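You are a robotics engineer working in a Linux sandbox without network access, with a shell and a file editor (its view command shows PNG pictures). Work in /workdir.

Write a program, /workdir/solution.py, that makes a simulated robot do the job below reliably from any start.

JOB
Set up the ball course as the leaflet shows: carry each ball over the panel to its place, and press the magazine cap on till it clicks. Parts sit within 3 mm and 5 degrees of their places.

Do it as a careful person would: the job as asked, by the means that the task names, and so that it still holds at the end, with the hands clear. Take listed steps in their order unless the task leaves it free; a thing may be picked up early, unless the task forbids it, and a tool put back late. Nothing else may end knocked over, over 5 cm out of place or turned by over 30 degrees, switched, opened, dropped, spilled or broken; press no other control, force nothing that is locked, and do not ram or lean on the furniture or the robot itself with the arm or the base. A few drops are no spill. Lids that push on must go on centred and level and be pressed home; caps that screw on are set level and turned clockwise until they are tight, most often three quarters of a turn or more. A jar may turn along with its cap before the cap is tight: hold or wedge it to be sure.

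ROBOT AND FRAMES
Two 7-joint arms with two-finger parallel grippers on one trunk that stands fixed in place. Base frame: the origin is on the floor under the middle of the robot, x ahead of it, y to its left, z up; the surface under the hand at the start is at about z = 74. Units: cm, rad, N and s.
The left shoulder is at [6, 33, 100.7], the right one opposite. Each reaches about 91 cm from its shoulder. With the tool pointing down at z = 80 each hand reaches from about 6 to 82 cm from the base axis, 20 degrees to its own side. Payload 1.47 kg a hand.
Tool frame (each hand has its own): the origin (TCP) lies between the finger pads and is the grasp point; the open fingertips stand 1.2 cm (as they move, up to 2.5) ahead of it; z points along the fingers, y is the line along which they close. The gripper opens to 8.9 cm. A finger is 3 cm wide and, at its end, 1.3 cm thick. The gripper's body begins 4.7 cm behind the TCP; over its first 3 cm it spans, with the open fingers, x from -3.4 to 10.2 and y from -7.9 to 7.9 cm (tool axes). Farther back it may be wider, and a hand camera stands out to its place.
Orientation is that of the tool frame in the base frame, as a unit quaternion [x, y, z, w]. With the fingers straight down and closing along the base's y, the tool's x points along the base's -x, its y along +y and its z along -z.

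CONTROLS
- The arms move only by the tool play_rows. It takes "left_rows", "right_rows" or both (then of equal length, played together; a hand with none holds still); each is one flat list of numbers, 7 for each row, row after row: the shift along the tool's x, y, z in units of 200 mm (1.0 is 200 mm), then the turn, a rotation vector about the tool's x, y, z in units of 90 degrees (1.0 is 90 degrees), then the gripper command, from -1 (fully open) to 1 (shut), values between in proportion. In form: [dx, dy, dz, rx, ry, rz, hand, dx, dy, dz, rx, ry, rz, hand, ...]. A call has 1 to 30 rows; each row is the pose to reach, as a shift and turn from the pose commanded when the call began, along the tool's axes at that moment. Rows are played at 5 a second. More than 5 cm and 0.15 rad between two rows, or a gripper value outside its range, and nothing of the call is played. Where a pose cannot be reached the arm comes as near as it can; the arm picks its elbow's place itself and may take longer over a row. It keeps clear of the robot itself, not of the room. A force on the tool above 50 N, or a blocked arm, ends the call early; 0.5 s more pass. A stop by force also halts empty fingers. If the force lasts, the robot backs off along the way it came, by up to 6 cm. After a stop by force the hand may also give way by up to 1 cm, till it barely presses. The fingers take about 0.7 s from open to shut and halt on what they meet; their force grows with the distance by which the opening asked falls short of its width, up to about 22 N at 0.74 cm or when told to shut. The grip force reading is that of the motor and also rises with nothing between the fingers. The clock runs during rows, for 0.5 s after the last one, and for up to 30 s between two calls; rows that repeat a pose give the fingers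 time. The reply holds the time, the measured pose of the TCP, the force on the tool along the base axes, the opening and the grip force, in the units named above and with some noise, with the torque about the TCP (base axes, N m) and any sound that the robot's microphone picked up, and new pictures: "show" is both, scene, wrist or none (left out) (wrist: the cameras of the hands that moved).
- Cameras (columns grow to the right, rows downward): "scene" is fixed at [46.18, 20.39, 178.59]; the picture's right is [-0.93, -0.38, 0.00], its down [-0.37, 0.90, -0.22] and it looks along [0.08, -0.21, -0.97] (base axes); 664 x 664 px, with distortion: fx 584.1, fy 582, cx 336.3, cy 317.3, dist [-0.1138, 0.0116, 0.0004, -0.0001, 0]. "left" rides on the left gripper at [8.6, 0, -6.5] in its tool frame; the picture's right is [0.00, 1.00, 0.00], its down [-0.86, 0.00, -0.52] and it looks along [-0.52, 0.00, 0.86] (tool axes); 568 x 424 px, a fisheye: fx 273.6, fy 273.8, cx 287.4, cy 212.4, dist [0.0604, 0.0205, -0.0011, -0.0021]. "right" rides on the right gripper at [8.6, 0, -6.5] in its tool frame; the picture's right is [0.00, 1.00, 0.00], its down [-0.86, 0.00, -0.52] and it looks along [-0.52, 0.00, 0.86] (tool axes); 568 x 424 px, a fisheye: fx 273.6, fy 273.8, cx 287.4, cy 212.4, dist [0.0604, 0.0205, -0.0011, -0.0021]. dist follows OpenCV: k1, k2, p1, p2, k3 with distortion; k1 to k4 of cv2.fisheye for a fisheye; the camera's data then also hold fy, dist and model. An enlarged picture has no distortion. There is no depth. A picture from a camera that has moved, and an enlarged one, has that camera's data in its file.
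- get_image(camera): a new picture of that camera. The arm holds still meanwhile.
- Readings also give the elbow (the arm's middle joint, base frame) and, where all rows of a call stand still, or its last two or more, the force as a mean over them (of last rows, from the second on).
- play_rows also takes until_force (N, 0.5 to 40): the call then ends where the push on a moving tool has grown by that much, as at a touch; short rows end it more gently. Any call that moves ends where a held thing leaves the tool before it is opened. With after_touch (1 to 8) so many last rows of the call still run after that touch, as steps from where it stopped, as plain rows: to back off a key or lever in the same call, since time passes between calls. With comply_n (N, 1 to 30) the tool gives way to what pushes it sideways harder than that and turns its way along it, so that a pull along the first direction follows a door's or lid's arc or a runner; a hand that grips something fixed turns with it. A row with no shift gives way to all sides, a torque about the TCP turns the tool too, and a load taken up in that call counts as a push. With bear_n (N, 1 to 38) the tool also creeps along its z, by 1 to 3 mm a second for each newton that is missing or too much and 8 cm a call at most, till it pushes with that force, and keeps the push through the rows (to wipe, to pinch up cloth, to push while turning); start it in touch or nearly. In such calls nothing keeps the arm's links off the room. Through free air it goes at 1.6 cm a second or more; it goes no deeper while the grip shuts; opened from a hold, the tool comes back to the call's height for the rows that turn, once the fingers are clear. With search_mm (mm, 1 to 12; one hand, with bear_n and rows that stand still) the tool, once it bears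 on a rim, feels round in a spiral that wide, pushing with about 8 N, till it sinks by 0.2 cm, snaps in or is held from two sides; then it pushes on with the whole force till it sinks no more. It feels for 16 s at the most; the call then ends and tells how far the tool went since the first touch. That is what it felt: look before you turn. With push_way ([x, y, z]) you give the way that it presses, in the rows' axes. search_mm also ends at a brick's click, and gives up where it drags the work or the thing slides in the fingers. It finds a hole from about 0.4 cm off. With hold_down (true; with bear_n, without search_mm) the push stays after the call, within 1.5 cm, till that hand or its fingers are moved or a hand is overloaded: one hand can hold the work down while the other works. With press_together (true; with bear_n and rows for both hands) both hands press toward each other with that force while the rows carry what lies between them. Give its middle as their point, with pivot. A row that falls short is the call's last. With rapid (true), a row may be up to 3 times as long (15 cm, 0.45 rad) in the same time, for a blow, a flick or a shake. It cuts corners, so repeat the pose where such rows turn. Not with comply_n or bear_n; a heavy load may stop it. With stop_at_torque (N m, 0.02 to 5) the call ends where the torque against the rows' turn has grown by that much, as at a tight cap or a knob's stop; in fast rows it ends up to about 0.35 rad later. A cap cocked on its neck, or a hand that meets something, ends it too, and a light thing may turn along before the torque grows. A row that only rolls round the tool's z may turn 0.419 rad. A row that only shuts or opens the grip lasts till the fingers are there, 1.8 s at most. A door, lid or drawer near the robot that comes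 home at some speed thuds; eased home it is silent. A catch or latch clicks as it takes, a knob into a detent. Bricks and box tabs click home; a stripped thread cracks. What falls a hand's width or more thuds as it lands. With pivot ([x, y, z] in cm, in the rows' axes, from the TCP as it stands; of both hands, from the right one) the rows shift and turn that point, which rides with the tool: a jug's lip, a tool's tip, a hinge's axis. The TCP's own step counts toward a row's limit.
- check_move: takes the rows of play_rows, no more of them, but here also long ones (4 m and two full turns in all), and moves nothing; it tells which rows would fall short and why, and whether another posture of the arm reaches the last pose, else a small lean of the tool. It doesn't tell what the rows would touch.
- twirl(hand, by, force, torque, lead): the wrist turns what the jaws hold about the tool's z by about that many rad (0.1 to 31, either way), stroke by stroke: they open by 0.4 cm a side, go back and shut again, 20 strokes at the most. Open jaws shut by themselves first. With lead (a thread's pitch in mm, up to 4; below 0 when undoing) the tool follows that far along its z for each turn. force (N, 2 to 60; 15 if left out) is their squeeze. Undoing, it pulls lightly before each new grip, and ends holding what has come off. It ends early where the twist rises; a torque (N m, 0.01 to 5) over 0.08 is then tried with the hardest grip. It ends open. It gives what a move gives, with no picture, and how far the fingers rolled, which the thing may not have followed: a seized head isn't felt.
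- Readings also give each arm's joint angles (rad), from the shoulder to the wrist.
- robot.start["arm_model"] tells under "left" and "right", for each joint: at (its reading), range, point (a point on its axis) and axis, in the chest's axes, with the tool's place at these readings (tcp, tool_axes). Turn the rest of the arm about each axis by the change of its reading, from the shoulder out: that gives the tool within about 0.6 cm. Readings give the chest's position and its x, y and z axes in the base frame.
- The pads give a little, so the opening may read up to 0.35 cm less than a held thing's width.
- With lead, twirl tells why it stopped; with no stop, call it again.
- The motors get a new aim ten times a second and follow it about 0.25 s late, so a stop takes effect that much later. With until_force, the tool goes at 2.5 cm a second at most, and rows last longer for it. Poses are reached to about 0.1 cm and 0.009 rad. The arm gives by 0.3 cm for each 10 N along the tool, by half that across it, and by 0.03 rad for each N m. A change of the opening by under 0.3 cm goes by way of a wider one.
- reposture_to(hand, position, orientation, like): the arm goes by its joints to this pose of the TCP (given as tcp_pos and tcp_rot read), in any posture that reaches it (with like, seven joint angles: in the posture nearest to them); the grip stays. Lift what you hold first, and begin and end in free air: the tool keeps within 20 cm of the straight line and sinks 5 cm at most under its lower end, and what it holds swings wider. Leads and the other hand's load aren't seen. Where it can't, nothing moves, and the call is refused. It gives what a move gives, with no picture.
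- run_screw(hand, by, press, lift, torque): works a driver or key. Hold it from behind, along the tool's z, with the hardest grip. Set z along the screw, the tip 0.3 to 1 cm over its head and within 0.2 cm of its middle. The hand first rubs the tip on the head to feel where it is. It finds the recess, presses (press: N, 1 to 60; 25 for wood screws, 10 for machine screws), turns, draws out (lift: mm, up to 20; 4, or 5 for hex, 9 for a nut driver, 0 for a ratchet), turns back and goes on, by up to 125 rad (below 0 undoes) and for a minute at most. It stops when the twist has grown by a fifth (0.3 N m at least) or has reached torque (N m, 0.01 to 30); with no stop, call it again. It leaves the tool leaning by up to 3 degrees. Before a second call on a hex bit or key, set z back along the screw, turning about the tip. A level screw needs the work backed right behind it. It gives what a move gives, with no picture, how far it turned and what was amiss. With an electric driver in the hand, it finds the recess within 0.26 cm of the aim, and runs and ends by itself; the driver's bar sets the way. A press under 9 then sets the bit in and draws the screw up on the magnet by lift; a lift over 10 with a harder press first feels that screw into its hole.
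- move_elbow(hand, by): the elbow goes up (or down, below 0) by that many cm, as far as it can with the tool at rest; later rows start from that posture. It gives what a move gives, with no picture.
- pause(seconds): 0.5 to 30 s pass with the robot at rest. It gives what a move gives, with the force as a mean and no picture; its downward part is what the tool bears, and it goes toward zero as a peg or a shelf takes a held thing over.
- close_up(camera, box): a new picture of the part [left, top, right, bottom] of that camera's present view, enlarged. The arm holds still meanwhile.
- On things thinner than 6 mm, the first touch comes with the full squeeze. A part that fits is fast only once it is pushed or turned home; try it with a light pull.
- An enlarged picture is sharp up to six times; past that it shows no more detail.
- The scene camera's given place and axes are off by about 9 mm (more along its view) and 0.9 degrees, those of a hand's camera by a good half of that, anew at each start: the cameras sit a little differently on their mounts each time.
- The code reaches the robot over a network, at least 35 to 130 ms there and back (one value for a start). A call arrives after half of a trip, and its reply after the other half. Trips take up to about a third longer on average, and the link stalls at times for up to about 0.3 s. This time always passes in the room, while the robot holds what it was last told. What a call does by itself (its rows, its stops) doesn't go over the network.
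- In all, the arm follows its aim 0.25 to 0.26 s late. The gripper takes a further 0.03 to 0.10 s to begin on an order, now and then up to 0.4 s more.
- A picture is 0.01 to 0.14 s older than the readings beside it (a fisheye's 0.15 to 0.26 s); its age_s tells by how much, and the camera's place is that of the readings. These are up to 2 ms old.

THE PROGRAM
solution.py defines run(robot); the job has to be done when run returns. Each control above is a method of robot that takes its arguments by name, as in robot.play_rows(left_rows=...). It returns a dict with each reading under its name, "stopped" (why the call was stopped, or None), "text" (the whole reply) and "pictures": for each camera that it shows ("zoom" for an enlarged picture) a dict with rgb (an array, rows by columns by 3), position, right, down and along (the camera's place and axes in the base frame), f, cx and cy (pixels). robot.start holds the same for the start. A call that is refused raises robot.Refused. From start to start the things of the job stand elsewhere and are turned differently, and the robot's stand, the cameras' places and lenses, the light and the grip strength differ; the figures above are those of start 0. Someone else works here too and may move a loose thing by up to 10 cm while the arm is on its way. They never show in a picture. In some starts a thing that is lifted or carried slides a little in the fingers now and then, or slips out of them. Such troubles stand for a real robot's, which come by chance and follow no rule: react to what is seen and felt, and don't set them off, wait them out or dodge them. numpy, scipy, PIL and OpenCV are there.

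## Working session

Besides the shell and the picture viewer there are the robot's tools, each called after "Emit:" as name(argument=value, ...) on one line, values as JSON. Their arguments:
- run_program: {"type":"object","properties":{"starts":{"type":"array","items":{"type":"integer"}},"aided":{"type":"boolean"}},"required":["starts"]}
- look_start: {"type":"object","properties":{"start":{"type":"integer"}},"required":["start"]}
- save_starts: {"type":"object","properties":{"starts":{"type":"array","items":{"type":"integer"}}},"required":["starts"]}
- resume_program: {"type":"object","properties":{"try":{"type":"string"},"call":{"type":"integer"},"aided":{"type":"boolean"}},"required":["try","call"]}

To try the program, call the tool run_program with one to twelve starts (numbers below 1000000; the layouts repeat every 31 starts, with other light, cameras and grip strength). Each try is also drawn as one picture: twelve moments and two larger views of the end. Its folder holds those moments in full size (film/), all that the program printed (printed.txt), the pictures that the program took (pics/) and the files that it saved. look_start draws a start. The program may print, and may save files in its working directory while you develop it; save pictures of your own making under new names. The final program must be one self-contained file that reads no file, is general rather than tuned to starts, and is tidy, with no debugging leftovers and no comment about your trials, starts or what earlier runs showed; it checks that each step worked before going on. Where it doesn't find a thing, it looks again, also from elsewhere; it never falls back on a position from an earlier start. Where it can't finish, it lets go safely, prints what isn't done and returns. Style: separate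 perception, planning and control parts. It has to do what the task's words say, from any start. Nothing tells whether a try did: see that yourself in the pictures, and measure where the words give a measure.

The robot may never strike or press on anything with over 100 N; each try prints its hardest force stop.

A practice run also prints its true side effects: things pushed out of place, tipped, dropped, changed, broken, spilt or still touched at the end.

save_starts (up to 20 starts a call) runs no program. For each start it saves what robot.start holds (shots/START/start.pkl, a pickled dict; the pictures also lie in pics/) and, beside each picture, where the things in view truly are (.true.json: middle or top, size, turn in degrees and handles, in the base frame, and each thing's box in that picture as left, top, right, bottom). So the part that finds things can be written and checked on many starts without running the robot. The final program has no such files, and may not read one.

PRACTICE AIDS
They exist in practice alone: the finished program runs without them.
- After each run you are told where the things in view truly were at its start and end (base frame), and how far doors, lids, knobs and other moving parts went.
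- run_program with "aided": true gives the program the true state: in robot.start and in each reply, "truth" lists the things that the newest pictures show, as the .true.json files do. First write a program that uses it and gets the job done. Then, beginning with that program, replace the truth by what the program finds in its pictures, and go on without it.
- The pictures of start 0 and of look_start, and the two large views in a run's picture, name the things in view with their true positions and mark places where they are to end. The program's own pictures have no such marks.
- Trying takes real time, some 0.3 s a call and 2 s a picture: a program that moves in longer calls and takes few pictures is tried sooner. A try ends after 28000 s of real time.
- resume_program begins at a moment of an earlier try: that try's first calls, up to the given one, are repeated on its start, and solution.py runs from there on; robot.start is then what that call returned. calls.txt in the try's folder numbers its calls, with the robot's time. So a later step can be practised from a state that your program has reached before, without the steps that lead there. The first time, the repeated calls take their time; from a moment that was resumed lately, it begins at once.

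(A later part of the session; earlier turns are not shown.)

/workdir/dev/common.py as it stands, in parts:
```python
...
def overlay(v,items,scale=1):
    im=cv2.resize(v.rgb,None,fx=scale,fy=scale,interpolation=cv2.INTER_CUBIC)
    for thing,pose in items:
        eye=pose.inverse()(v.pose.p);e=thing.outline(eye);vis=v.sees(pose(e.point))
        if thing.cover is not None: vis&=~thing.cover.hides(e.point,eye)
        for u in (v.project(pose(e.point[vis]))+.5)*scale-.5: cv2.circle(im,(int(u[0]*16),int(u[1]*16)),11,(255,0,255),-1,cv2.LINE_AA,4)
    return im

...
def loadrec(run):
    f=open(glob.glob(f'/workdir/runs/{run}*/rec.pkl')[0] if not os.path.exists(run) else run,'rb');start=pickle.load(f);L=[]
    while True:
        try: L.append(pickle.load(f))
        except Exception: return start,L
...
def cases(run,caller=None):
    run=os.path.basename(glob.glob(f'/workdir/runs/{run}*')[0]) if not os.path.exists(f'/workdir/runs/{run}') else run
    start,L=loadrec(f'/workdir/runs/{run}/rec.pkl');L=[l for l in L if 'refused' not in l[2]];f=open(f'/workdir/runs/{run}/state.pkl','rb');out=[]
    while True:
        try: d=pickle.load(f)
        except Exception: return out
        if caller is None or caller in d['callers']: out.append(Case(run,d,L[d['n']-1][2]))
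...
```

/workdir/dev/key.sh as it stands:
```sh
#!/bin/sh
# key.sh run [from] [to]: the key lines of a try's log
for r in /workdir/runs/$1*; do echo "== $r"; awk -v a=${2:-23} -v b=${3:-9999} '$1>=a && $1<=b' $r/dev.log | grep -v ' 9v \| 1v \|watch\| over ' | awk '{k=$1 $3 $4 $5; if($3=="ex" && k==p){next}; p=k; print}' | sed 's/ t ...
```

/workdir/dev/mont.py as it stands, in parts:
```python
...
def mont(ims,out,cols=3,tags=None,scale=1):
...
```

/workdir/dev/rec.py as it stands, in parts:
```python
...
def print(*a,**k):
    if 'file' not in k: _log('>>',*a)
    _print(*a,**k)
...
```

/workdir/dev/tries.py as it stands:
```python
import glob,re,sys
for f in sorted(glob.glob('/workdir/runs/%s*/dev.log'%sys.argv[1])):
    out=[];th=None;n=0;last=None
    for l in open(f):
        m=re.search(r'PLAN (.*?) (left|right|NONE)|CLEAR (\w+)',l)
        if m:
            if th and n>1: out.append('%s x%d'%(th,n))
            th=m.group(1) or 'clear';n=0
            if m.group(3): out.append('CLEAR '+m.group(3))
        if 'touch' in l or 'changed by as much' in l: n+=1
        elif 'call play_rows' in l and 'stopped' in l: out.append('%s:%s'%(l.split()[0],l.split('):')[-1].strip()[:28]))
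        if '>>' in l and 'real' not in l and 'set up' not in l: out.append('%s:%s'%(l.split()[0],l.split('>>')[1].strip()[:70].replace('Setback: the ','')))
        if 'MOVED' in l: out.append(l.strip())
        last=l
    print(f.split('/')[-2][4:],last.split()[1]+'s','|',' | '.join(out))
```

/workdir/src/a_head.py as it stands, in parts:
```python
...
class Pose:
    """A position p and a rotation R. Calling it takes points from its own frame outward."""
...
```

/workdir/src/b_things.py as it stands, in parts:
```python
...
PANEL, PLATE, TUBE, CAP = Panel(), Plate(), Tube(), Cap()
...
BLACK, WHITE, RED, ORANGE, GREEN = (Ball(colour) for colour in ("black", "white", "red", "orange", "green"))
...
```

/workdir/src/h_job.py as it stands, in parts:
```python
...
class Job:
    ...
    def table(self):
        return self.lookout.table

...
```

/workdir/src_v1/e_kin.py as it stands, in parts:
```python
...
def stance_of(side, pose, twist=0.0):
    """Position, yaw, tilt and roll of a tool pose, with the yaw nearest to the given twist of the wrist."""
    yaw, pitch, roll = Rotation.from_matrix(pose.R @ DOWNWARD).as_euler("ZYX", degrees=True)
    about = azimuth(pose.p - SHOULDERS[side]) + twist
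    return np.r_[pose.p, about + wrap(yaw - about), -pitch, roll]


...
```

Emit:
run_program(starts=[115,108,120,121,117,97], aided=true)

```text
start 115: the program ran to its end; ended at 650 s after 350 calls; force stops 0; side effects: none; picture: runs/019_start115/film.png
truly, at the start (base frame, cm): magazine tube middle [62.0, 22.5, 80.1], turned 61.0 degrees; tall ball stand middle [47.3, 39.2, 79.4], turned 13.0 degrees; short ball stand middle [63.9, 13.4, 77.4], turned -23.0 degrees; hurdle plate middle [35.7, 10.2, 79.0], turned -100.0 degrees; practice ball middle [60.4, -6.3, 75.9], turned 99.0 degrees; practice ball middle [39.8, -0.4, 75.9], turned -167.0 degrees; practice ball middle [31.6, -6.0, 75.9], turned 148.0 degrees; practice ball middle [53.9, -39.9, 75.9], turned -135.0 degrees; practice ball middle [31.5, -13.3, 75.9], turned 116.0 degrees; magazine cap middle [62.3, 3.5, 74.9], turned 147.0 degrees; parts rack middle [37.0, 17.1, 75.3], turned -100.0 degrees; ball rack middle [46.5, -23.5, 74.5], turned -90.0 degrees; leaflet middle [80.4, 14.5, 87.3], turned -89.0 degrees
truly, at the end (base frame, cm): magazine tube middle [50.5, 16.5, 83.7], turned 51.0 degrees; tall ball stand middle [54.5, -6.0, 82.8], turned -36.0 degrees; short ball stand middle [46.5, -6.0, 80.8], turned -42.0 degrees; hurdle plate middle [50.6, 5.1, 81.2], turned -180.0 degrees; practice ball middle [50.3, 16.5, 79.5], turned 80.0 degrees; practice ball middle [50.6, 16.5, 83.3], turned 175.0 degrees; practice ball middle [54.5, -6.0, 89.6], turned -105.0 degrees; practice ball middle [46.5, -6.0, 85.6], turned 115.0 degrees; magazine cap middle [50.5, 16.5, 89.9], turned 126.0 degrees
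Setback: the hurdle plate slipped out of the fingers.
The ball course is set up.
real 1175 cpu 272

start 108: the program ran to its end; ended at 667 s after 373 calls; force stops 0; side effects: bc short on the floor; picture: runs/019_start108/film.png
truly, at the start (base frame, cm): magazine tube middle [79.5, 5.1, 80.1], turned 67.0 degrees; tall ball stand middle [50.3, 43.4, 79.4], turned -131.0 degrees; short ball stand middle [43.7, 20.9, 75.5], turned 53.0 degrees; hurdle plate middle [52.5, 4.8, 79.0], turned -81.0 degrees; practice ball middle [46.0, -26.4, 75.9], turned 153.0 degrees; practice ball middle [55.5, -12.1, 75.9], turned -22.0 degrees; practice ball middle [78.0, -11.2, 75.9], turned 150.0 degrees; practice ball middle [46.9, -16.6, 75.9], turned -73.0 degrees; practice ball middle [47.6, -5.8, 75.9], turned -168.0 degrees; magazine cap middle [60.8, 31.5, 74.9], turned 40.0 degrees; parts rack middle [51.4, 11.7, 75.3], turned -81.0 degrees; ball rack middle [61.5, -23.5, 74.5], turned -90.0 degrees
truly, at the end (base frame, cm): magazine tube middle [65.5, 16.6, 83.7], turned 66.0 degrees; tall ball stand middle [50.3, 43.4, 79.4], turned -131.0 degrees; short ball stand middle [33.8, -7.2, 1.5], turned -80.0 degrees; hurdle plate middle [65.5, 5.0, 81.2], turned 0.0 degrees; practice ball middle [65.5, 16.4, 79.5], turned 174.0 degrees; practice ball middle [65.6, 16.7, 83.3], turned -83.0 degrees; practice ball middle [46.9, -16.6, 75.9], turned -73.0 degrees; practice ball middle [47.6, -5.8, 75.9], turned -168.0 degrees; magazine cap middle [65.5, 16.6, 89.9], turned -1.0 degrees
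Setback: the tube is no longer where it was.
Setback: the tube is no longer where it was.
Setback: the black ball did not go in.
Setback: the short stand slipped out of the fingers.
Setback: the short stand was not found.
Setback: the short stand was not found.
Giving up: the short stand could not be put in its place.
Not in place: short stand, tall stand, orange ball, green ball
real 1130 cpu 233

start 120: the program ran to its end; ended at 447 s after 292 calls; force stops 0; side effects: none; picture: runs/019_start120/film.png
truly, at the start (base frame, cm): magazine tube middle [55.9, 28.0, 80.1], turned -161.0 degrees; tall ball stand middle [66.2, 27.9, 79.4], turned 48.0 degrees; short ball stand middle [67.0, 19.5, 75.5], turned 93.0 degrees; hurdle plate middle [42.9, 7.5, 79.0], turned -90.0 degrees; practice ball middle [71.8, -18.1, 75.9], turned -78.0 degrees; practice ball middle [68.3, -9.4, 75.9], turned -167.0 degrees; practice ball middle [43.9, -8.7, 75.9], turned -71.0 degrees; practice ball middle [37.4, -10.6, 75.9], turned -115.0 degrees; practice ball middle [58.9, -34.8, 75.9], turned 18.0 degrees; magazine cap middle [49.6, 42.2, 74.9], turned 131.0 degrees; parts rack middle [43.0, 14.5, 75.3], turned -90.0 degrees; ball rack middle [51.5, -23.5, 74.5], turned -90.0 degrees
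truly, at the end (base frame, cm): magazine tube middle [55.5, 16.5, 83.7], turned -170.0 degrees; tall ball stand middle [59.5, -6.0, 82.8], turned 8.0 degrees; short ball stand middle [51.5, -6.0, 80.8], turned 88.0 degrees; hurdle plate middle [55.6, 5.0, 81.2], turned 180.0 degrees; practice ball middle [55.3, 16.4, 79.5], turned -48.0 degrees; practice ball middle [55.6, 16.6, 83.3], turned -144.0 degrees; practice ball middle [59.5, -6.0, 89.6], turned -135.0 degrees; practice ball middle [51.5, -6.0, 85.6], turned 98.0 degrees; magazine cap middle [55.5, 16.5, 89.9], turned 94.0 degrees
The ball course is set up.
real 812 cpu 107

start 121: the program ran to its end; ended at 586 s after 302 calls; force stops 0; side effects: bc tall on the floor; picture: runs/019_start121/film.png
truly, at the start (base frame, cm): magazine tube middle [61.3, 21.3, 80.1], turned -67.0 degrees; tall ball stand middle [30.5, -11.7, 79.4], turned 116.0 degrees; short ball stand middle [49.4, 32.1, 77.4], turned 7.0 degrees; hurdle plate middle [36.1, 4.4, 79.0], turned -89.0 degrees; practice ball middle [34.3, -13.1, 75.9], turned -9.0 degrees; practice ball middle [40.3, -9.0, 75.9], turned 103.0 degrees; practice ball middle [68.2, -26.6, 75.9], turned -132.0 degrees; practice ball middle [38.9, -16.0, 75.9], turned -123.0 degrees; practice ball middle [30.1, -30.4, 75.9], turned -102.0 degrees; magazine cap middle [61.6, -5.2, 74.9], turned 121.0 degrees; parts rack middle [35.9, 11.4, 75.3], turned -89.0 degrees; ball rack middle [46.5, -33.5, 74.5], turned -90.0 degrees
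truly, at the end (base frame, cm): magazine tube middle [50.5, 6.5, 83.7], turned -86.0 degrees; short ball stand middle [46.5, -15.9, 80.8], turned -43.0 degrees; hurdle plate middle [50.6, -4.9, 81.2], turned -180.0 degrees; practice ball middle [50.6, 6.6, 79.5], turned -102.0 degrees; practice ball middle [50.4, 6.4, 83.3], turned 137.0 degrees; practice ball middle [50.5, 6.6, 87.1], turned -110.0 degrees; practice ball middle [38.9, -16.0, 75.9], turned -123.0 degrees; practice ball middle [30.1, -30.4, 75.9], turned -102.0 degrees; magazine cap middle [50.5, 6.5, 89.9], turned -138.0 degrees; ball rack middle [46.5, -33.5, 74.5], turned -90.0 degrees
Setback: the tall stand is no longer where it was.
Setback: the tall stand was not found.
Setback: the tall stand was not found.
Giving up: the tall stand could not be put in its place.
Not in place: tall stand, orange ball, green ball
real 1078 cpu 256

start 117: the program ran to its end; ended at 471 s after 294 calls; force stops 0; side effects: none; picture: runs/019_start117/film.png
truly, at the start (base frame, cm): magazine tube middle [64.8, 24.2, 80.1], turned 140.0 degrees; tall ball stand middle [46.1, 6.1, 79.4], turned -87.0 degrees; short ball stand middle [64.7, 0.8, 77.4], turned 40.0 degrees; hurdle plate middle [36.0, 4.6, 79.0], turned -90.0 degrees; practice ball middle [67.6, -6.8, 75.9], turned 173.0 degrees; practice ball middle [40.0, -39.0, 75.9], turned -32.0 degrees; practice ball middle [35.5, -10.0, 75.9], turned -66.0 degrees; practice ball middle [34.4, -21.9, 75.9], turned 156.0 degrees; practice ball middle [49.4, -44.1, 75.9], turned -55.0 degrees; magazine cap middle [44.2, 17.3, 74.9], turned -162.0 degrees; ball rack middle [51.5, -28.5, 74.5], turned -90.0 degrees; parts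 rack middle [36.0, 11.6, 75.3], turned -90.0 degrees
truly, at the end (base frame, cm): magazine tube middle [55.5, 11.5, 83.7], turned 132.0 degrees; tall ball stand middle [59.5, -11.0, 82.8], turned -137.0 degrees; short ball stand middle [51.5, -10.9, 80.8], turned -10.0 degrees; hurdle plate middle [55.6, 0.0, 81.2], turned 180.0 degrees; practice ball middle [55.7, 11.6, 79.5], turned -129.0 degrees; practice ball middle [55.4, 11.5, 83.3], turned -59.0 degrees; practice ball middle [59.5, -11.0, 89.6], turned 165.0 degrees; practice ball middle [51.5, -10.9, 85.6], turned -15.0 degrees; magazine cap middle [55.5, 11.5, 89.9], turned -169.0 degrees
The ball course is set up.
real 822 cpu 107

start 97: the program ran to its end; ended at 534 s after 325 calls; force stops 0; side effects: bc short on the floor; picture: runs/019_start97/film.png
truly, at the start (base frame, cm): magazine tube middle [79.5, 11.6, 80.1], turned 157.0 degrees; tall ball stand middle [55.0, 12.5, 79.4], turned 88.0 degrees; short ball stand middle [48.9, 34.2, 77.4], turned -89.0 degrees; hurdle plate middle [45.5, -1.2, 79.0], turned -94.0 degrees; practice ball middle [55.1, -11.0, 75.9], turned 21.0 degrees; practice ball middle [48.3, -17.0, 75.9], turned 57.0 degrees; practice ball middle [71.6, -39.4, 76.4], turned 9.0 degrees; practice ball middle [48.0, -23.5, 75.9], turned -3.0 degrees; practice ball middle [77.2, -12.2, 75.9], turned 121.0 degrees; magazine cap middle [54.5, 25.6, 74.9], turned -126.0 degrees; parts rack middle [46.0, 5.8, 75.3], turned -94.0 degrees; ball rack middle [63.3, -32.1, 74.5], turned -103.0 degrees
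truly, at the end (base frame, cm): magazine tube middle [65.5, 11.5, 83.7], turned 158.0 degrees; tall ball stand middle [55.0, 12.5, 79.4], turned 88.0 degrees; short ball stand middle [31.0, 20.1, 3.4], turned -23.0 degrees; hurdle plate middle [65.6, 0.0, 81.2], turned -180.0 degrees; practice ball middle [65.5, 11.4, 79.5], turned -14.0 degrees; practice ball middle [65.5, 11.7, 83.3], turned 70.0 degrees; practice ball middle [48.0, -23.5, 75.9], turned -3.0 degrees; practice ball middle [47.7, -43.9, 75.9], turned 110.0 degrees; magazine cap middle [65.5, 11.5, 89.9], turned -152.0 degrees
Setback: the hurdle plate slid in the fingers.
Setback: no hand can take the short stand to its place.
Setback: the short stand was not found.
Setback: the short stand was not found.
Giving up: the short stand could not be put in its place.
Not in place: short stand, tall stand, orange ball, green ball
real 980 cpu 201
```

```bash
cd /workdir/dev; python3 tries.py 019; cd ..; grep -n "PLAN\|CLEAR\|>>\|TRUE\|MOVED\|thud" runs/019_start121/dev.log | sed 's/^[0-9]*://; s/  */ /g' | cut -c1-140 | head -40
```

```text
start108 666s | 56:tube is no longer where it was. | 81:tube is no longer where it was. | 183:black ball did not go in. | black ball x8 | 316:the held thing left the tool | 316:short stand slipped out of the fingers. | 335:short stand was not found. | 354:short stand was not found. | 373:Giving up: the short stand could not be put in its place. | 373:Not in place: short stand, tall stand, orange ball, green ball
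start115 649s | CLEAR short | 54:BEYOND place | 56:UNWIND right [ 0.21 -0.   -0.21  1.71 -0.01  0.09  0.  ] | 67:the held thing left the tool | 67:hurdle plate slipped out of the fingers.
start117 470s | 
start120 447s | 
start121 585s | 93:BEYOND pick | 96:UNWIND left [ 0.12  0.   -0.12  1.71 -0.    0.09  0.01] | 183:BEYOND place | 185:UNWIND right [ 0.14  0.   -0.14  1.71  0.03  0.09 -0.03] | 245:tall stand is no longer where it was. | 264:tall stand was not found. | 283:tall stand was not found. | 302:Giving up: the tall stand could not be put in its place. | 302:Not in place: tall stand, orange ball, green ball
start97 533s | CLEAR orange | 54:hurdle plate slid in the fingers. | cap x2 | 254 390 MOVED [short stand] | 261 398 MOVED [short stand] | 268 409 MOVED [short stand] | 268:Setback: no hand can take the short stand to its place. | 287:short stand was not found. | 306:short stand was not found. | 325:Giving up: the short stand could not be put in its place. | 325:Not in place: short stand, tall stand, orange ball, green ball
 22 21 PLAN hurdle plate right 0.1 gap 2.00 [36. 4. 83. 91. 0. 0.] [51. -5. 85. -0. 0. -0.]
 49 90 PLAN tube left 0.0 gap 2.00 [ 61. 21. 85. -10. 0. 0.] [ 51. 7. 89. -30. 0. -0.]
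 80 146 PLAN black ball right 5.0 gap 0.50 [ 35. -13. 77. 140. 18. 0.] [51. 7. 93. 30. -0. 0.]
 89 177 PLAN black ball left 5.8 gap 0.36 [ 35. -13. 77. -180. 18. 0.] [ 51. 7. 93. -30. -0. 0.]
 93 195 >> BEYOND pick
 96 202 >> UNWIND left [ 0.12 0. -0.12 1.71 -0. 0.09 0.01]
103 212 PLAN black ball right 5.0 gap 0.51 [ 35. -13. 77. 140. 18. 0.] [51. 7. 93. 30. -0. 0.]
113 234 PLAN black ball right 5.4 gap 0.16 [ 34. -13. 77. 130. 18. 0.] [51. 7. 93. 30. -0. 0.]
126 262 call play_rows thud, thud 
126 262 TRUE slide black ball [-0.5 0.5 -1.8] tilt 89 at [50.3, -2.1, 94.9] open 3.76
131 269 call play_rows thud 
134 273 PLAN white ball right 4.2 gap 0.61 [40. -9. 77. 0. 6. 0.] [51. 7. 93. 30. -0. 0.]
158 324 PLAN red ball right 1.2 gap 2.00 [ 68. -27. 77. 10. -0. 0.] [51. 7. 93. 30. -0. 0.]
180 361 PLAN cap right 2.6 gap 1.05 [ 61. -5. 77. 0. -16. 0.] [ 51. 6. 92. 100. -16. 0.]
183 379 >> BEYOND place
185 385 >> UNWIND right [ 0.14 0. -0.14 1.71 0.03 0.09 -0.03]
207 420 PLAN short stand left 0.0 gap 2.00 [49. 32. 81. -0. -0. 0.] [ 47. -16. 85. -50. 0. -0.]
238 467 PLAN tall stand right 0.0 gap 2.00 [ 31. -12. 85. 40. -0. 0.] [ 55. -16. 89. 20. -0. -0.]
245 475 >> Setback: the tall stand is no longer where it was.
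264 499 >> Setback: the tall stand was not found.
283 542 >> Setback: the tall stand was not found.
302 585 >> Giving up: the tall stand could not be put in its place.
302 585 >> Not in place: tall stand, orange ball, green ball
302 585 >> real 1078 cpu 256
```

```bash
cd /workdir; grep "PLAN\|CLEAR\|>>\|TRUE\|MOVED\|thud" runs/019_start97/dev.log | sed 's/  */ /g' | cut -c1-140 | head -24; echo;  grep "PLAN\|CLEAR\|>>\|TRUE\|MOVED\|thud" runs/019_start108/dev.log | sed 's/  */ /g' | cut -c1-140 | head -30
```

```text
 22 21 CLEAR orange ball [ 47.55 -44. 75.91]
 22 21 PLAN orange ball right 0.6 gap 1.64 [ 77. -12. 77. 0. 18. 0.] [ 48. -44. 77. -10. -0. 0.]
 42 79 PLAN hurdle plate right 0.7 gap 2.00 [45. -1. 83. 86. 10. 0.] [65. 0. 85. 0. 10. -0.]
 53 94 TRUE slide hurdle plate [-0.5 0.3 23.2] tilt 0 at [45.5, -1.0, 79.6] open 0.61
 54 94 >> Setback: the hurdle plate slid in the fingers.
 74 118 PLAN hurdle plate right 0.7 gap 2.00 [45. -1. 83. 86. 11. -0.] [65. 0. 85. 0. 10. -0.]
 89 158 TRUE slide hurdle plate [ 1.6 -0.2 -0.3] tilt 0 at [65.6, 0.1, 88.3] open 0.6
104 177 PLAN tube left 1.4 gap 2.00 [ 79. 12. 85. -20. 21. 0.] [ 65. 12. 89. -20. 21. -0.]
133 219 PLAN black ball left 2.1 gap 0.89 [ 55. -11. 77. -0. -0. 0.] [ 66. 11. 93. -30. 0. -0.]
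152 250 call play_rows thud 
155 254 PLAN white ball left 1.2 gap 2.00 [ 48. -17. 77. -60. -0. 0.] [ 66. 11. 93. -30. 0. -0.]
177 286 PLAN red ball right 2.7 gap 1.29 [ 72. -40. 78. -30. -0. 0.] [65. 11. 93. 40. 25. -0.]
200 323 PLAN cap left 0.5 gap 1.90 [ 55. 26. 77. -10. 0. -0.] [ 66. 11. 92. -30. 0. -0.]
222 358 TRUE slide cap [-0.4 0.6 -1.6] tilt 12 at [65.9, 11.2, 90.4] open 5.46
239 377 PLAN short stand left 0.7 gap 2.00 [49. 34. 81. -0. 14. 0.] [ 61. -11. 85. -40. 14. -0.]
247 388 call play_rows thud, thud, thud 
248 388 PLAN short stand left 0.7 gap 2.00 [49. 34. 81. -0. 14. 0.] [ 61. -11. 85. -40. 14. -0.]
254 390 MOVED [short stand]
254 390 PLAN short stand right 1.0 gap 0.88 [55. 12. 81. 40. 0. -0.] [ 62. -11. 85. 20. 0. -0.]
261 398 MOVED [short stand]
261 398 PLAN short stand left 6.5 gap 0.33 [ 51. 9. 77. -140. -7. 0.] [ 61. -11. 84. -10. 70. -0.]
268 409 MOVED [short stand]
268 409 PLAN short stand NONE
268 409 >> Setback: no hand can take the short stand to its place.

 22 23 PLAN hurdle plate left 0.2 gap 2.00 [ 53. 5. 83. -81. -0. -0.] [66. 5. 85. 0. 0. -0.]
 49 92 PLAN tube left 1.6 gap 2.00 [ 79. 5. 85. -20. 30. -0.] [ 65. 17. 89. -20. 30. -0.]
 56 100 >> Setback: the tube is no longer where it was.
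 75 128 PLAN tube left 1.6 gap 2.00 [ 79. 5. 85. -20. 30. 0.] [ 65. 17. 89. -20. 30. -0.]
 81 154 >> Setback: the tube is no longer where it was.
100 180 PLAN tube left 1.6 gap 2.00 [ 79. 5. 85. -20. 30. 0.] [ 65. 17. 89. -20. 30. -0.]
129 238 PLAN black ball left 1.5 gap 1.77 [ 46. -26. 77. -60. 12. 0.] [ 65. 17. 93. -40. 1. -0.]
142 259 TRUE slide black ball [-2.8 0.2 -4.3] tilt 1 at [45.9, -26.0, 79.3] open 3.74
144 266 TRUE slide black ball [-3.7 -0.7 -8.1] tilt 11 at [65.0, 16.9, 96.0] open 3.74
183 312 >> Setback: the black ball did not go in.
184 318 TRUE slide black ball [-0.6 0.7 -2.1] tilt 1 at [45.5, -25.5, 81.1] open 3.74
208 350 PLAN black ball left 1.5 gap 2.00 [ 45. -25. 77. -60. 12. 0.] [ 65. 17. 93. -40. 1. -0.]
229 411 PLAN white ball left 2.4 gap 0.98 [ 56. -12. 77. 20. -0. 0.] [ 65. 17. 93. -40. 1. -0.]
246 439 call play_rows thud 
249 443 PLAN red ball right 3.3 gap 1.83 [ 78. -11. 77. 10. 18. 0.] [65. 16. 92. 51. 32. -1.]
273 481 PLAN cap left 0.6 gap 1.90 [61. 31. 77. -0. 0. -0.] [ 65. 17. 92. -40. 1. -0.]
295 517 TRUE slide cap [ 0.4 -0.4 -7.3] tilt 0 at [65.6, 16.6, 89.9] open 5.48
301 523 PLAN short stand right 2.8 gap 2.00 [ 41. 22. 77. 160. -7. -0.] [61. -6. 84. 30. 70. -0.]
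316 549 call play_rows thud stopped in row 24 (right hand): the held thing left the tool; the commanded pose is now th
316 549 TRUE slide short stand [-462.2 -343.2 607.3] tilt 131 at [17.1, -2.2, 8.4] open 0.01
316 549 >> Setback: the short stand slipped out of the fingers.
335 573 >> Setback: the short stand was not found.
354 623 >> Setback: the short stand was not found.
373 666 >> Giving up: the short stand could not be put in its place.
373 666 >> Not in place: short stand, tall stand, orange ball, green ball
373 666 >> real 1130 cpu 233
```

```bash
cd /workdir/dev; cat > track.py <<'E'
"""track.py run from to side thing: hand poses, forces and the true place of a thing"""
from common import *
run,a,b,s,th=sys.argv[1],int(sys.argv[2]),int(sys.argv[3]),sys.argv[4],sys.argv[5]
start,L=loadrec(run);L=[l for l in L if 'refused' not in l[2]];old=None
for n in range(a,b+1):
    name,k,r=L[n-1]
    T=[(t['centre'],t['tilt']) for t in r.get('truth',[]) if th in t['name']]
    if s+'_tcp_pos' not in r or name!='play_rows' or s+'_rows' not in k:
        if T!=old: print(n,name,T)
        old=T;continue
    P=Pose(r[s+'_tcp_pos'],Rotation.from_quat(r[s+'_tcp_rot']).as_matrix())
    print(n,len(k[s+'_rows'])//7,stance_of(s,P).round(1),'o',r[s+'_opening'],'F',r[s+'_ft_force'],'elb',np.round(r[s+'_elbow']),r.get('heard') or '',T if T!=old else '');old=T
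E
python3 track.py 019_start97 238 254 left 'short ball'; python3 track.py 019_start121 83 126 right 'tall ball' | tail -22; python3 track.py 019_start108 306 316 right 'short ball'
```

```text
238 close_up [([48.9, 34.2, 77.4], 0)]
241 7 [48.6 34.  91.1 -0.1 14.   0. ] o 6.64 F [0.2, 0.4, 0.8] elb [  5.  46. 127.]  
247 7 [48.5 34.3 84.5 -0.1 14.   0.1] o 6.64 F [-0.8, -0.2, 0.1] elb [  9.  42. 129.] thud, thud, thud [([31.7, 19.6, 3.8], 172)]
248 close_up [([29.9, 18.9, 3.8], 163)]
249 4 [48.5 34.3 91.3 -0.1 14.   0.1] o 6.64 F [-0.5, -1.7, 0.1] elb [  5.  46. 127.]  [([31.0, 20.1, 3.4], 180)]
83 check_move [([30.5, -11.7, 79.4], 0)]
88 8 [ 34.3 -13.5  81.7 139.9  18.1  -0.1] o 6.19 F [0.1, -0.6, -0.2] elb [ 18. -48. 124.]  
90 15 [ 30.1 -45.7 110.3   0.4   9.9  -0.3] o 6.19 F [1.0, 0.4, -0.6] elb [-14. -42. 121.]  
106 12 [ 34.7 -13.2  91.6 139.9  17.9   0.2] o 6.19 F [-0.8, 0.5, 1.0] elb [ 14. -50. 124.]  
112 8 [ 34.5 -13.7  81.5 140.   18.   -0.2] o 6.19 F [1.2, 0.3, -0.3] elb [ 17. -47. 124.]  
114 7 [ 34.3 -13.3  91.5 130.   17.9   0.1] o 6.19 F [-0.5, 0.1, -1.2] elb [ 12. -50. 124.]  
120 8 [ 34.6 -13.4  81.7 130.   17.9   0.1] o 6.19 F [-0.3, -0.2, 0.5] elb [ 16. -47. 125.]  
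122 14 [ 34.6 -13.4  77.3 130.   18.4   0.1] o 6.19 F [-0.2, 0.2, 0.4] elb [ 19. -45. 124.]  
123 2 [ 34.5 -13.4  77.3 130.   18.4   0.1] o 3.76 F [-0.5, -0.3, 0.2] elb [ 19. -45. 124.]  
124 4 [ 34.6 -13.4  80.4 130.   18.4   0.1] o 3.76 F [0.0, 0.5, -0.6] elb [ 17. -46. 125.]  
126 30 [50.4 -2.  96.2 29.9  0.1  0.3] o 3.76 F [-0.4, 0.3, -0.4] elb [ 12. -19. 127.] thud, thud [([91.5, -8.2, 1.5], 82)]
306 check_move [([43.7, 20.9, 75.5], 77)]
309 8 [ 41.1  21.8  82.  159.8  -7.1   0. ] o 6.61 F [-0.2, 0.1, 0.0] elb [ 30. -19. 110.]  
311 15 [ 41.   22.1  77.2 159.3  -7.1  -0. ] o 6.61 F [0.2, 0.3, -0.1] elb [ 31. -18. 108.]  
312 2 [ 41.   21.9  77.2 159.3  -7.1  -0.1] o 6.61 F [0.4, -0.1, 0.6] elb [ 31. -19. 108.]  
313 2 [ 41.   21.8  77.2 159.3  -7.1  -0. ] o 4.14 F [-0.2, 0.1, 0.0] elb [ 31. -19. 108.]  
314 4 [ 41.   21.8  80.3 159.3  -7.1  -0. ] o 4.14 F [0.1, 0.0, -0.8] elb [ 31. -19. 109.]  [([43.7, 20.9, 78.6], 77)]
316 30 [51.4  7.  87.4 92.  32.2  0.3] o 0.01 F [0.4, -0.3, -0.4] elb [ 33. -43. 109.] thud [([17.1, -2.2, 8.4], 131)]
```

```bash
cd /workdir/dev; cat > _a.py <<'E'
from common import *
ims=[]
for run,ns in (('019_start97',(22,246,254)),('019_start108',(22,315))):
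    start,L=loadrec(run);L=[l for l in L if 'refused' not in l[2]]
    for n in ns:
        im=list(L[n-1][2]['pictures'].values())[0]['rgb'];ims.append(cv2.resize(im,None,fx=380/im.shape[0],fy=380/im.shape[0],interpolation=cv2.INTER_AREA))
mont(ims,'/workdir/v/a.png',3,None,1)
E
python3 _a.py
```

```text
(no output)
```

View /workdir/v/a.png

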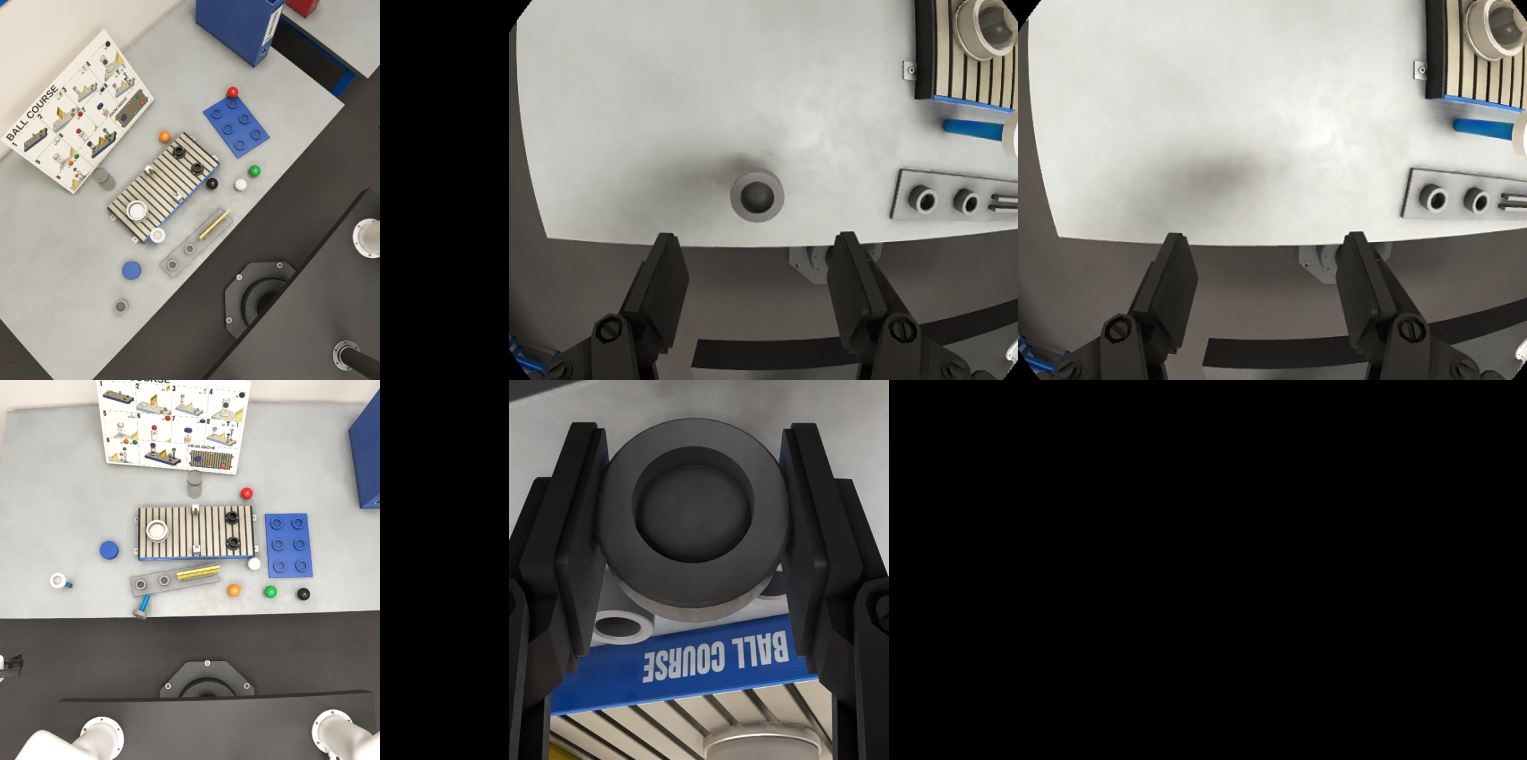

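```bash
cd /workdir; dev/key.sh 019_start115 56 100 | cut -c1-140 | head -14;  awk '$1==56' runs/019_start108/dev.log | cut -c1-140 | head -5; awk '$1>=86 && $1<=122' runs/019_start121/dev.log | grep "ex black" | cut -c1-130; cd dev; cat > _a.py <<'E'
from common import *
ims=[]
for run,n,th in (('019_start108',56,TUBE),('019_start121',89,BLACK)):
    for c in cases(run):
        if c.n==n: ims.append(overlay(c.view,[(th,c.table.poses[th])]))
mont(ims,'/workdir/v/a.png',4,None,1)
E
python3 _a.py
```

```text
== /workdir/runs/019_start115
 56 128 >> UNWIND right [0.21 -0. -0.21 1.71 -0.01 0.09 0. ]
 62 135 ex hurdle plate 1vz 0.89 0.90 [0.1 -1. -0.3] [-0. 2. 7.] at [35.71 10.21 74.77] TERR [0.2 0.1 0.2] t0
 66 141 ex hurdle plate 1vz 0.94 0.83 [0.6 -0.2 -0.2] [6. 3. 1.] at [35.6 10.27 77.62] TERR [0.2 -0.5 -0.3] t0
 66 141 grip [0.12 0. 8.06] [-0.1 0. 0.2] [0. 5. -0.] open 0.58
 67 144 call  row 9 (right hand): the held thing left the tool; the commanded pose is now the
 67 144 TRUE slide hurdle plate [-0.9 -26.7 91. ] tilt 0 at [35.7, 10.4, 79.0] open 0.0
 67 144 >> Setback: the hurdle plate slipped out of the fingers.
 86 166 PLAN hurdle plate right 0.1 gap 2.00 [36. 10. 83. 80. -0. 0.] [51. 5. 85. -0. 0. -0.]
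 94 202 ex hurdle plate 1vz 0.97 0.90 [0.2 -0.9 -0.3] [3. 1. 4.] at [35.78 10.46 74.77] TERR [0.9 0.5 0.2] t0
 98 208 ex hurdle plate 1vz 0.98 0.84 [0.2 -0.4 -0.2] [4. 2. 1.] at [35.79 10.41 77.89] TERR [0.9 -0.3 -0.6] t0
 98 208 grip [0.03 0. 7.99] [-0.4 0. 0.2] [-0. 3. -0.] open 0.60
 56 100    ex tube 1v 0.44 0.01 [-0.5  0.   0. ] [-0. -0. -0.] at [79.45  5.15 74.  ] TERR [-0.5  0.5  0. ] t0
 56 100    ex tube 1v 0.44 0.01 [ -0.5 -25.    0. ] [-0. -0.  0.] at [79.45  5.15 74.  ] TERR [-0.5  0.5  0. ] t0
 56 100    ex tube 1v 0.44 0.01 [19.5 10.   0. ] [-0. -0.  0.] at [79.45  5.15 74.  ] TERR [-0.5  0.5  0. ] t0
 56 100    ex tube 1v 0.44 0.01 [-20.5  10.    0. ] [-0. -0. -0.] at [79.45  5.15 74.  ] TERR [-0.5  0.5  0. ] t0
 56 100    ex tube 1v 0.08 -0.10 [-43.9  24.7  -0. ] [-0. -0.  0.] at [69.11  6.12 74.  ] TERR [-103.9   10.2   -0. ] t0
 87 172    ex black ball 1v 0.93 0.27 [-1.5 -0.4 -0. ] [ 0. -0.  0.] at [ 34.07 -13.07  75.9 ] TERR [-2.3  0.3 -0. ] t103
 89 177    ex black ball 1vz 0.00 0.00 [0. 0. 0.] [0. 0. 0.] at [ 34.07 -13.07  75.9 ] TERR [-2.3  0.3 -0. ] t103
101 206    ex black ball 1v 0.71 0.41 [ 1.4  0.  -0. ] [-0.  0. -0.] at [ 34.21 -13.06  75.9 ] TERR [-0.9  0.4 -0. ] t103
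103 212    ex black ball 1vz 0.00 -0.06 [0. 0. 0.] [0. 0. 0.] at [ 34.21 -13.06  75.9 ] TERR [-0.9  0.4 -0. ] t103
111 229    ex black ball 1v 0.89 0.29 [-1.2 -0.4 -0. ] [0. 0. 0.] at [ 34.09 -13.1   75.9 ] TERR [-2.1 -0.  -0. ] t103
113 234    ex black ball 1vz 0.00 0.00 [0. 0. 0.] [0. 0. 0.] at [ 34.09 -13.1   75.9 ] TERR [-2.1 -0.  -0. ] t103
119 244    ex black ball 1v 0.83 0.47 [ 0.   0.1 -0. ] [ 0. -0.  0.] at [ 34.1  -13.09  75.9 ] TERR [-2.   0.1 -0. ] t103
121 249    ex black ball 1vz 0.92 0.22 [ 1.7 -0.1 -0.1] [-0. -0.  0.] at [ 34.27 -13.1   75.89] TERR [-0.3 -0.  -0.1] t103
```

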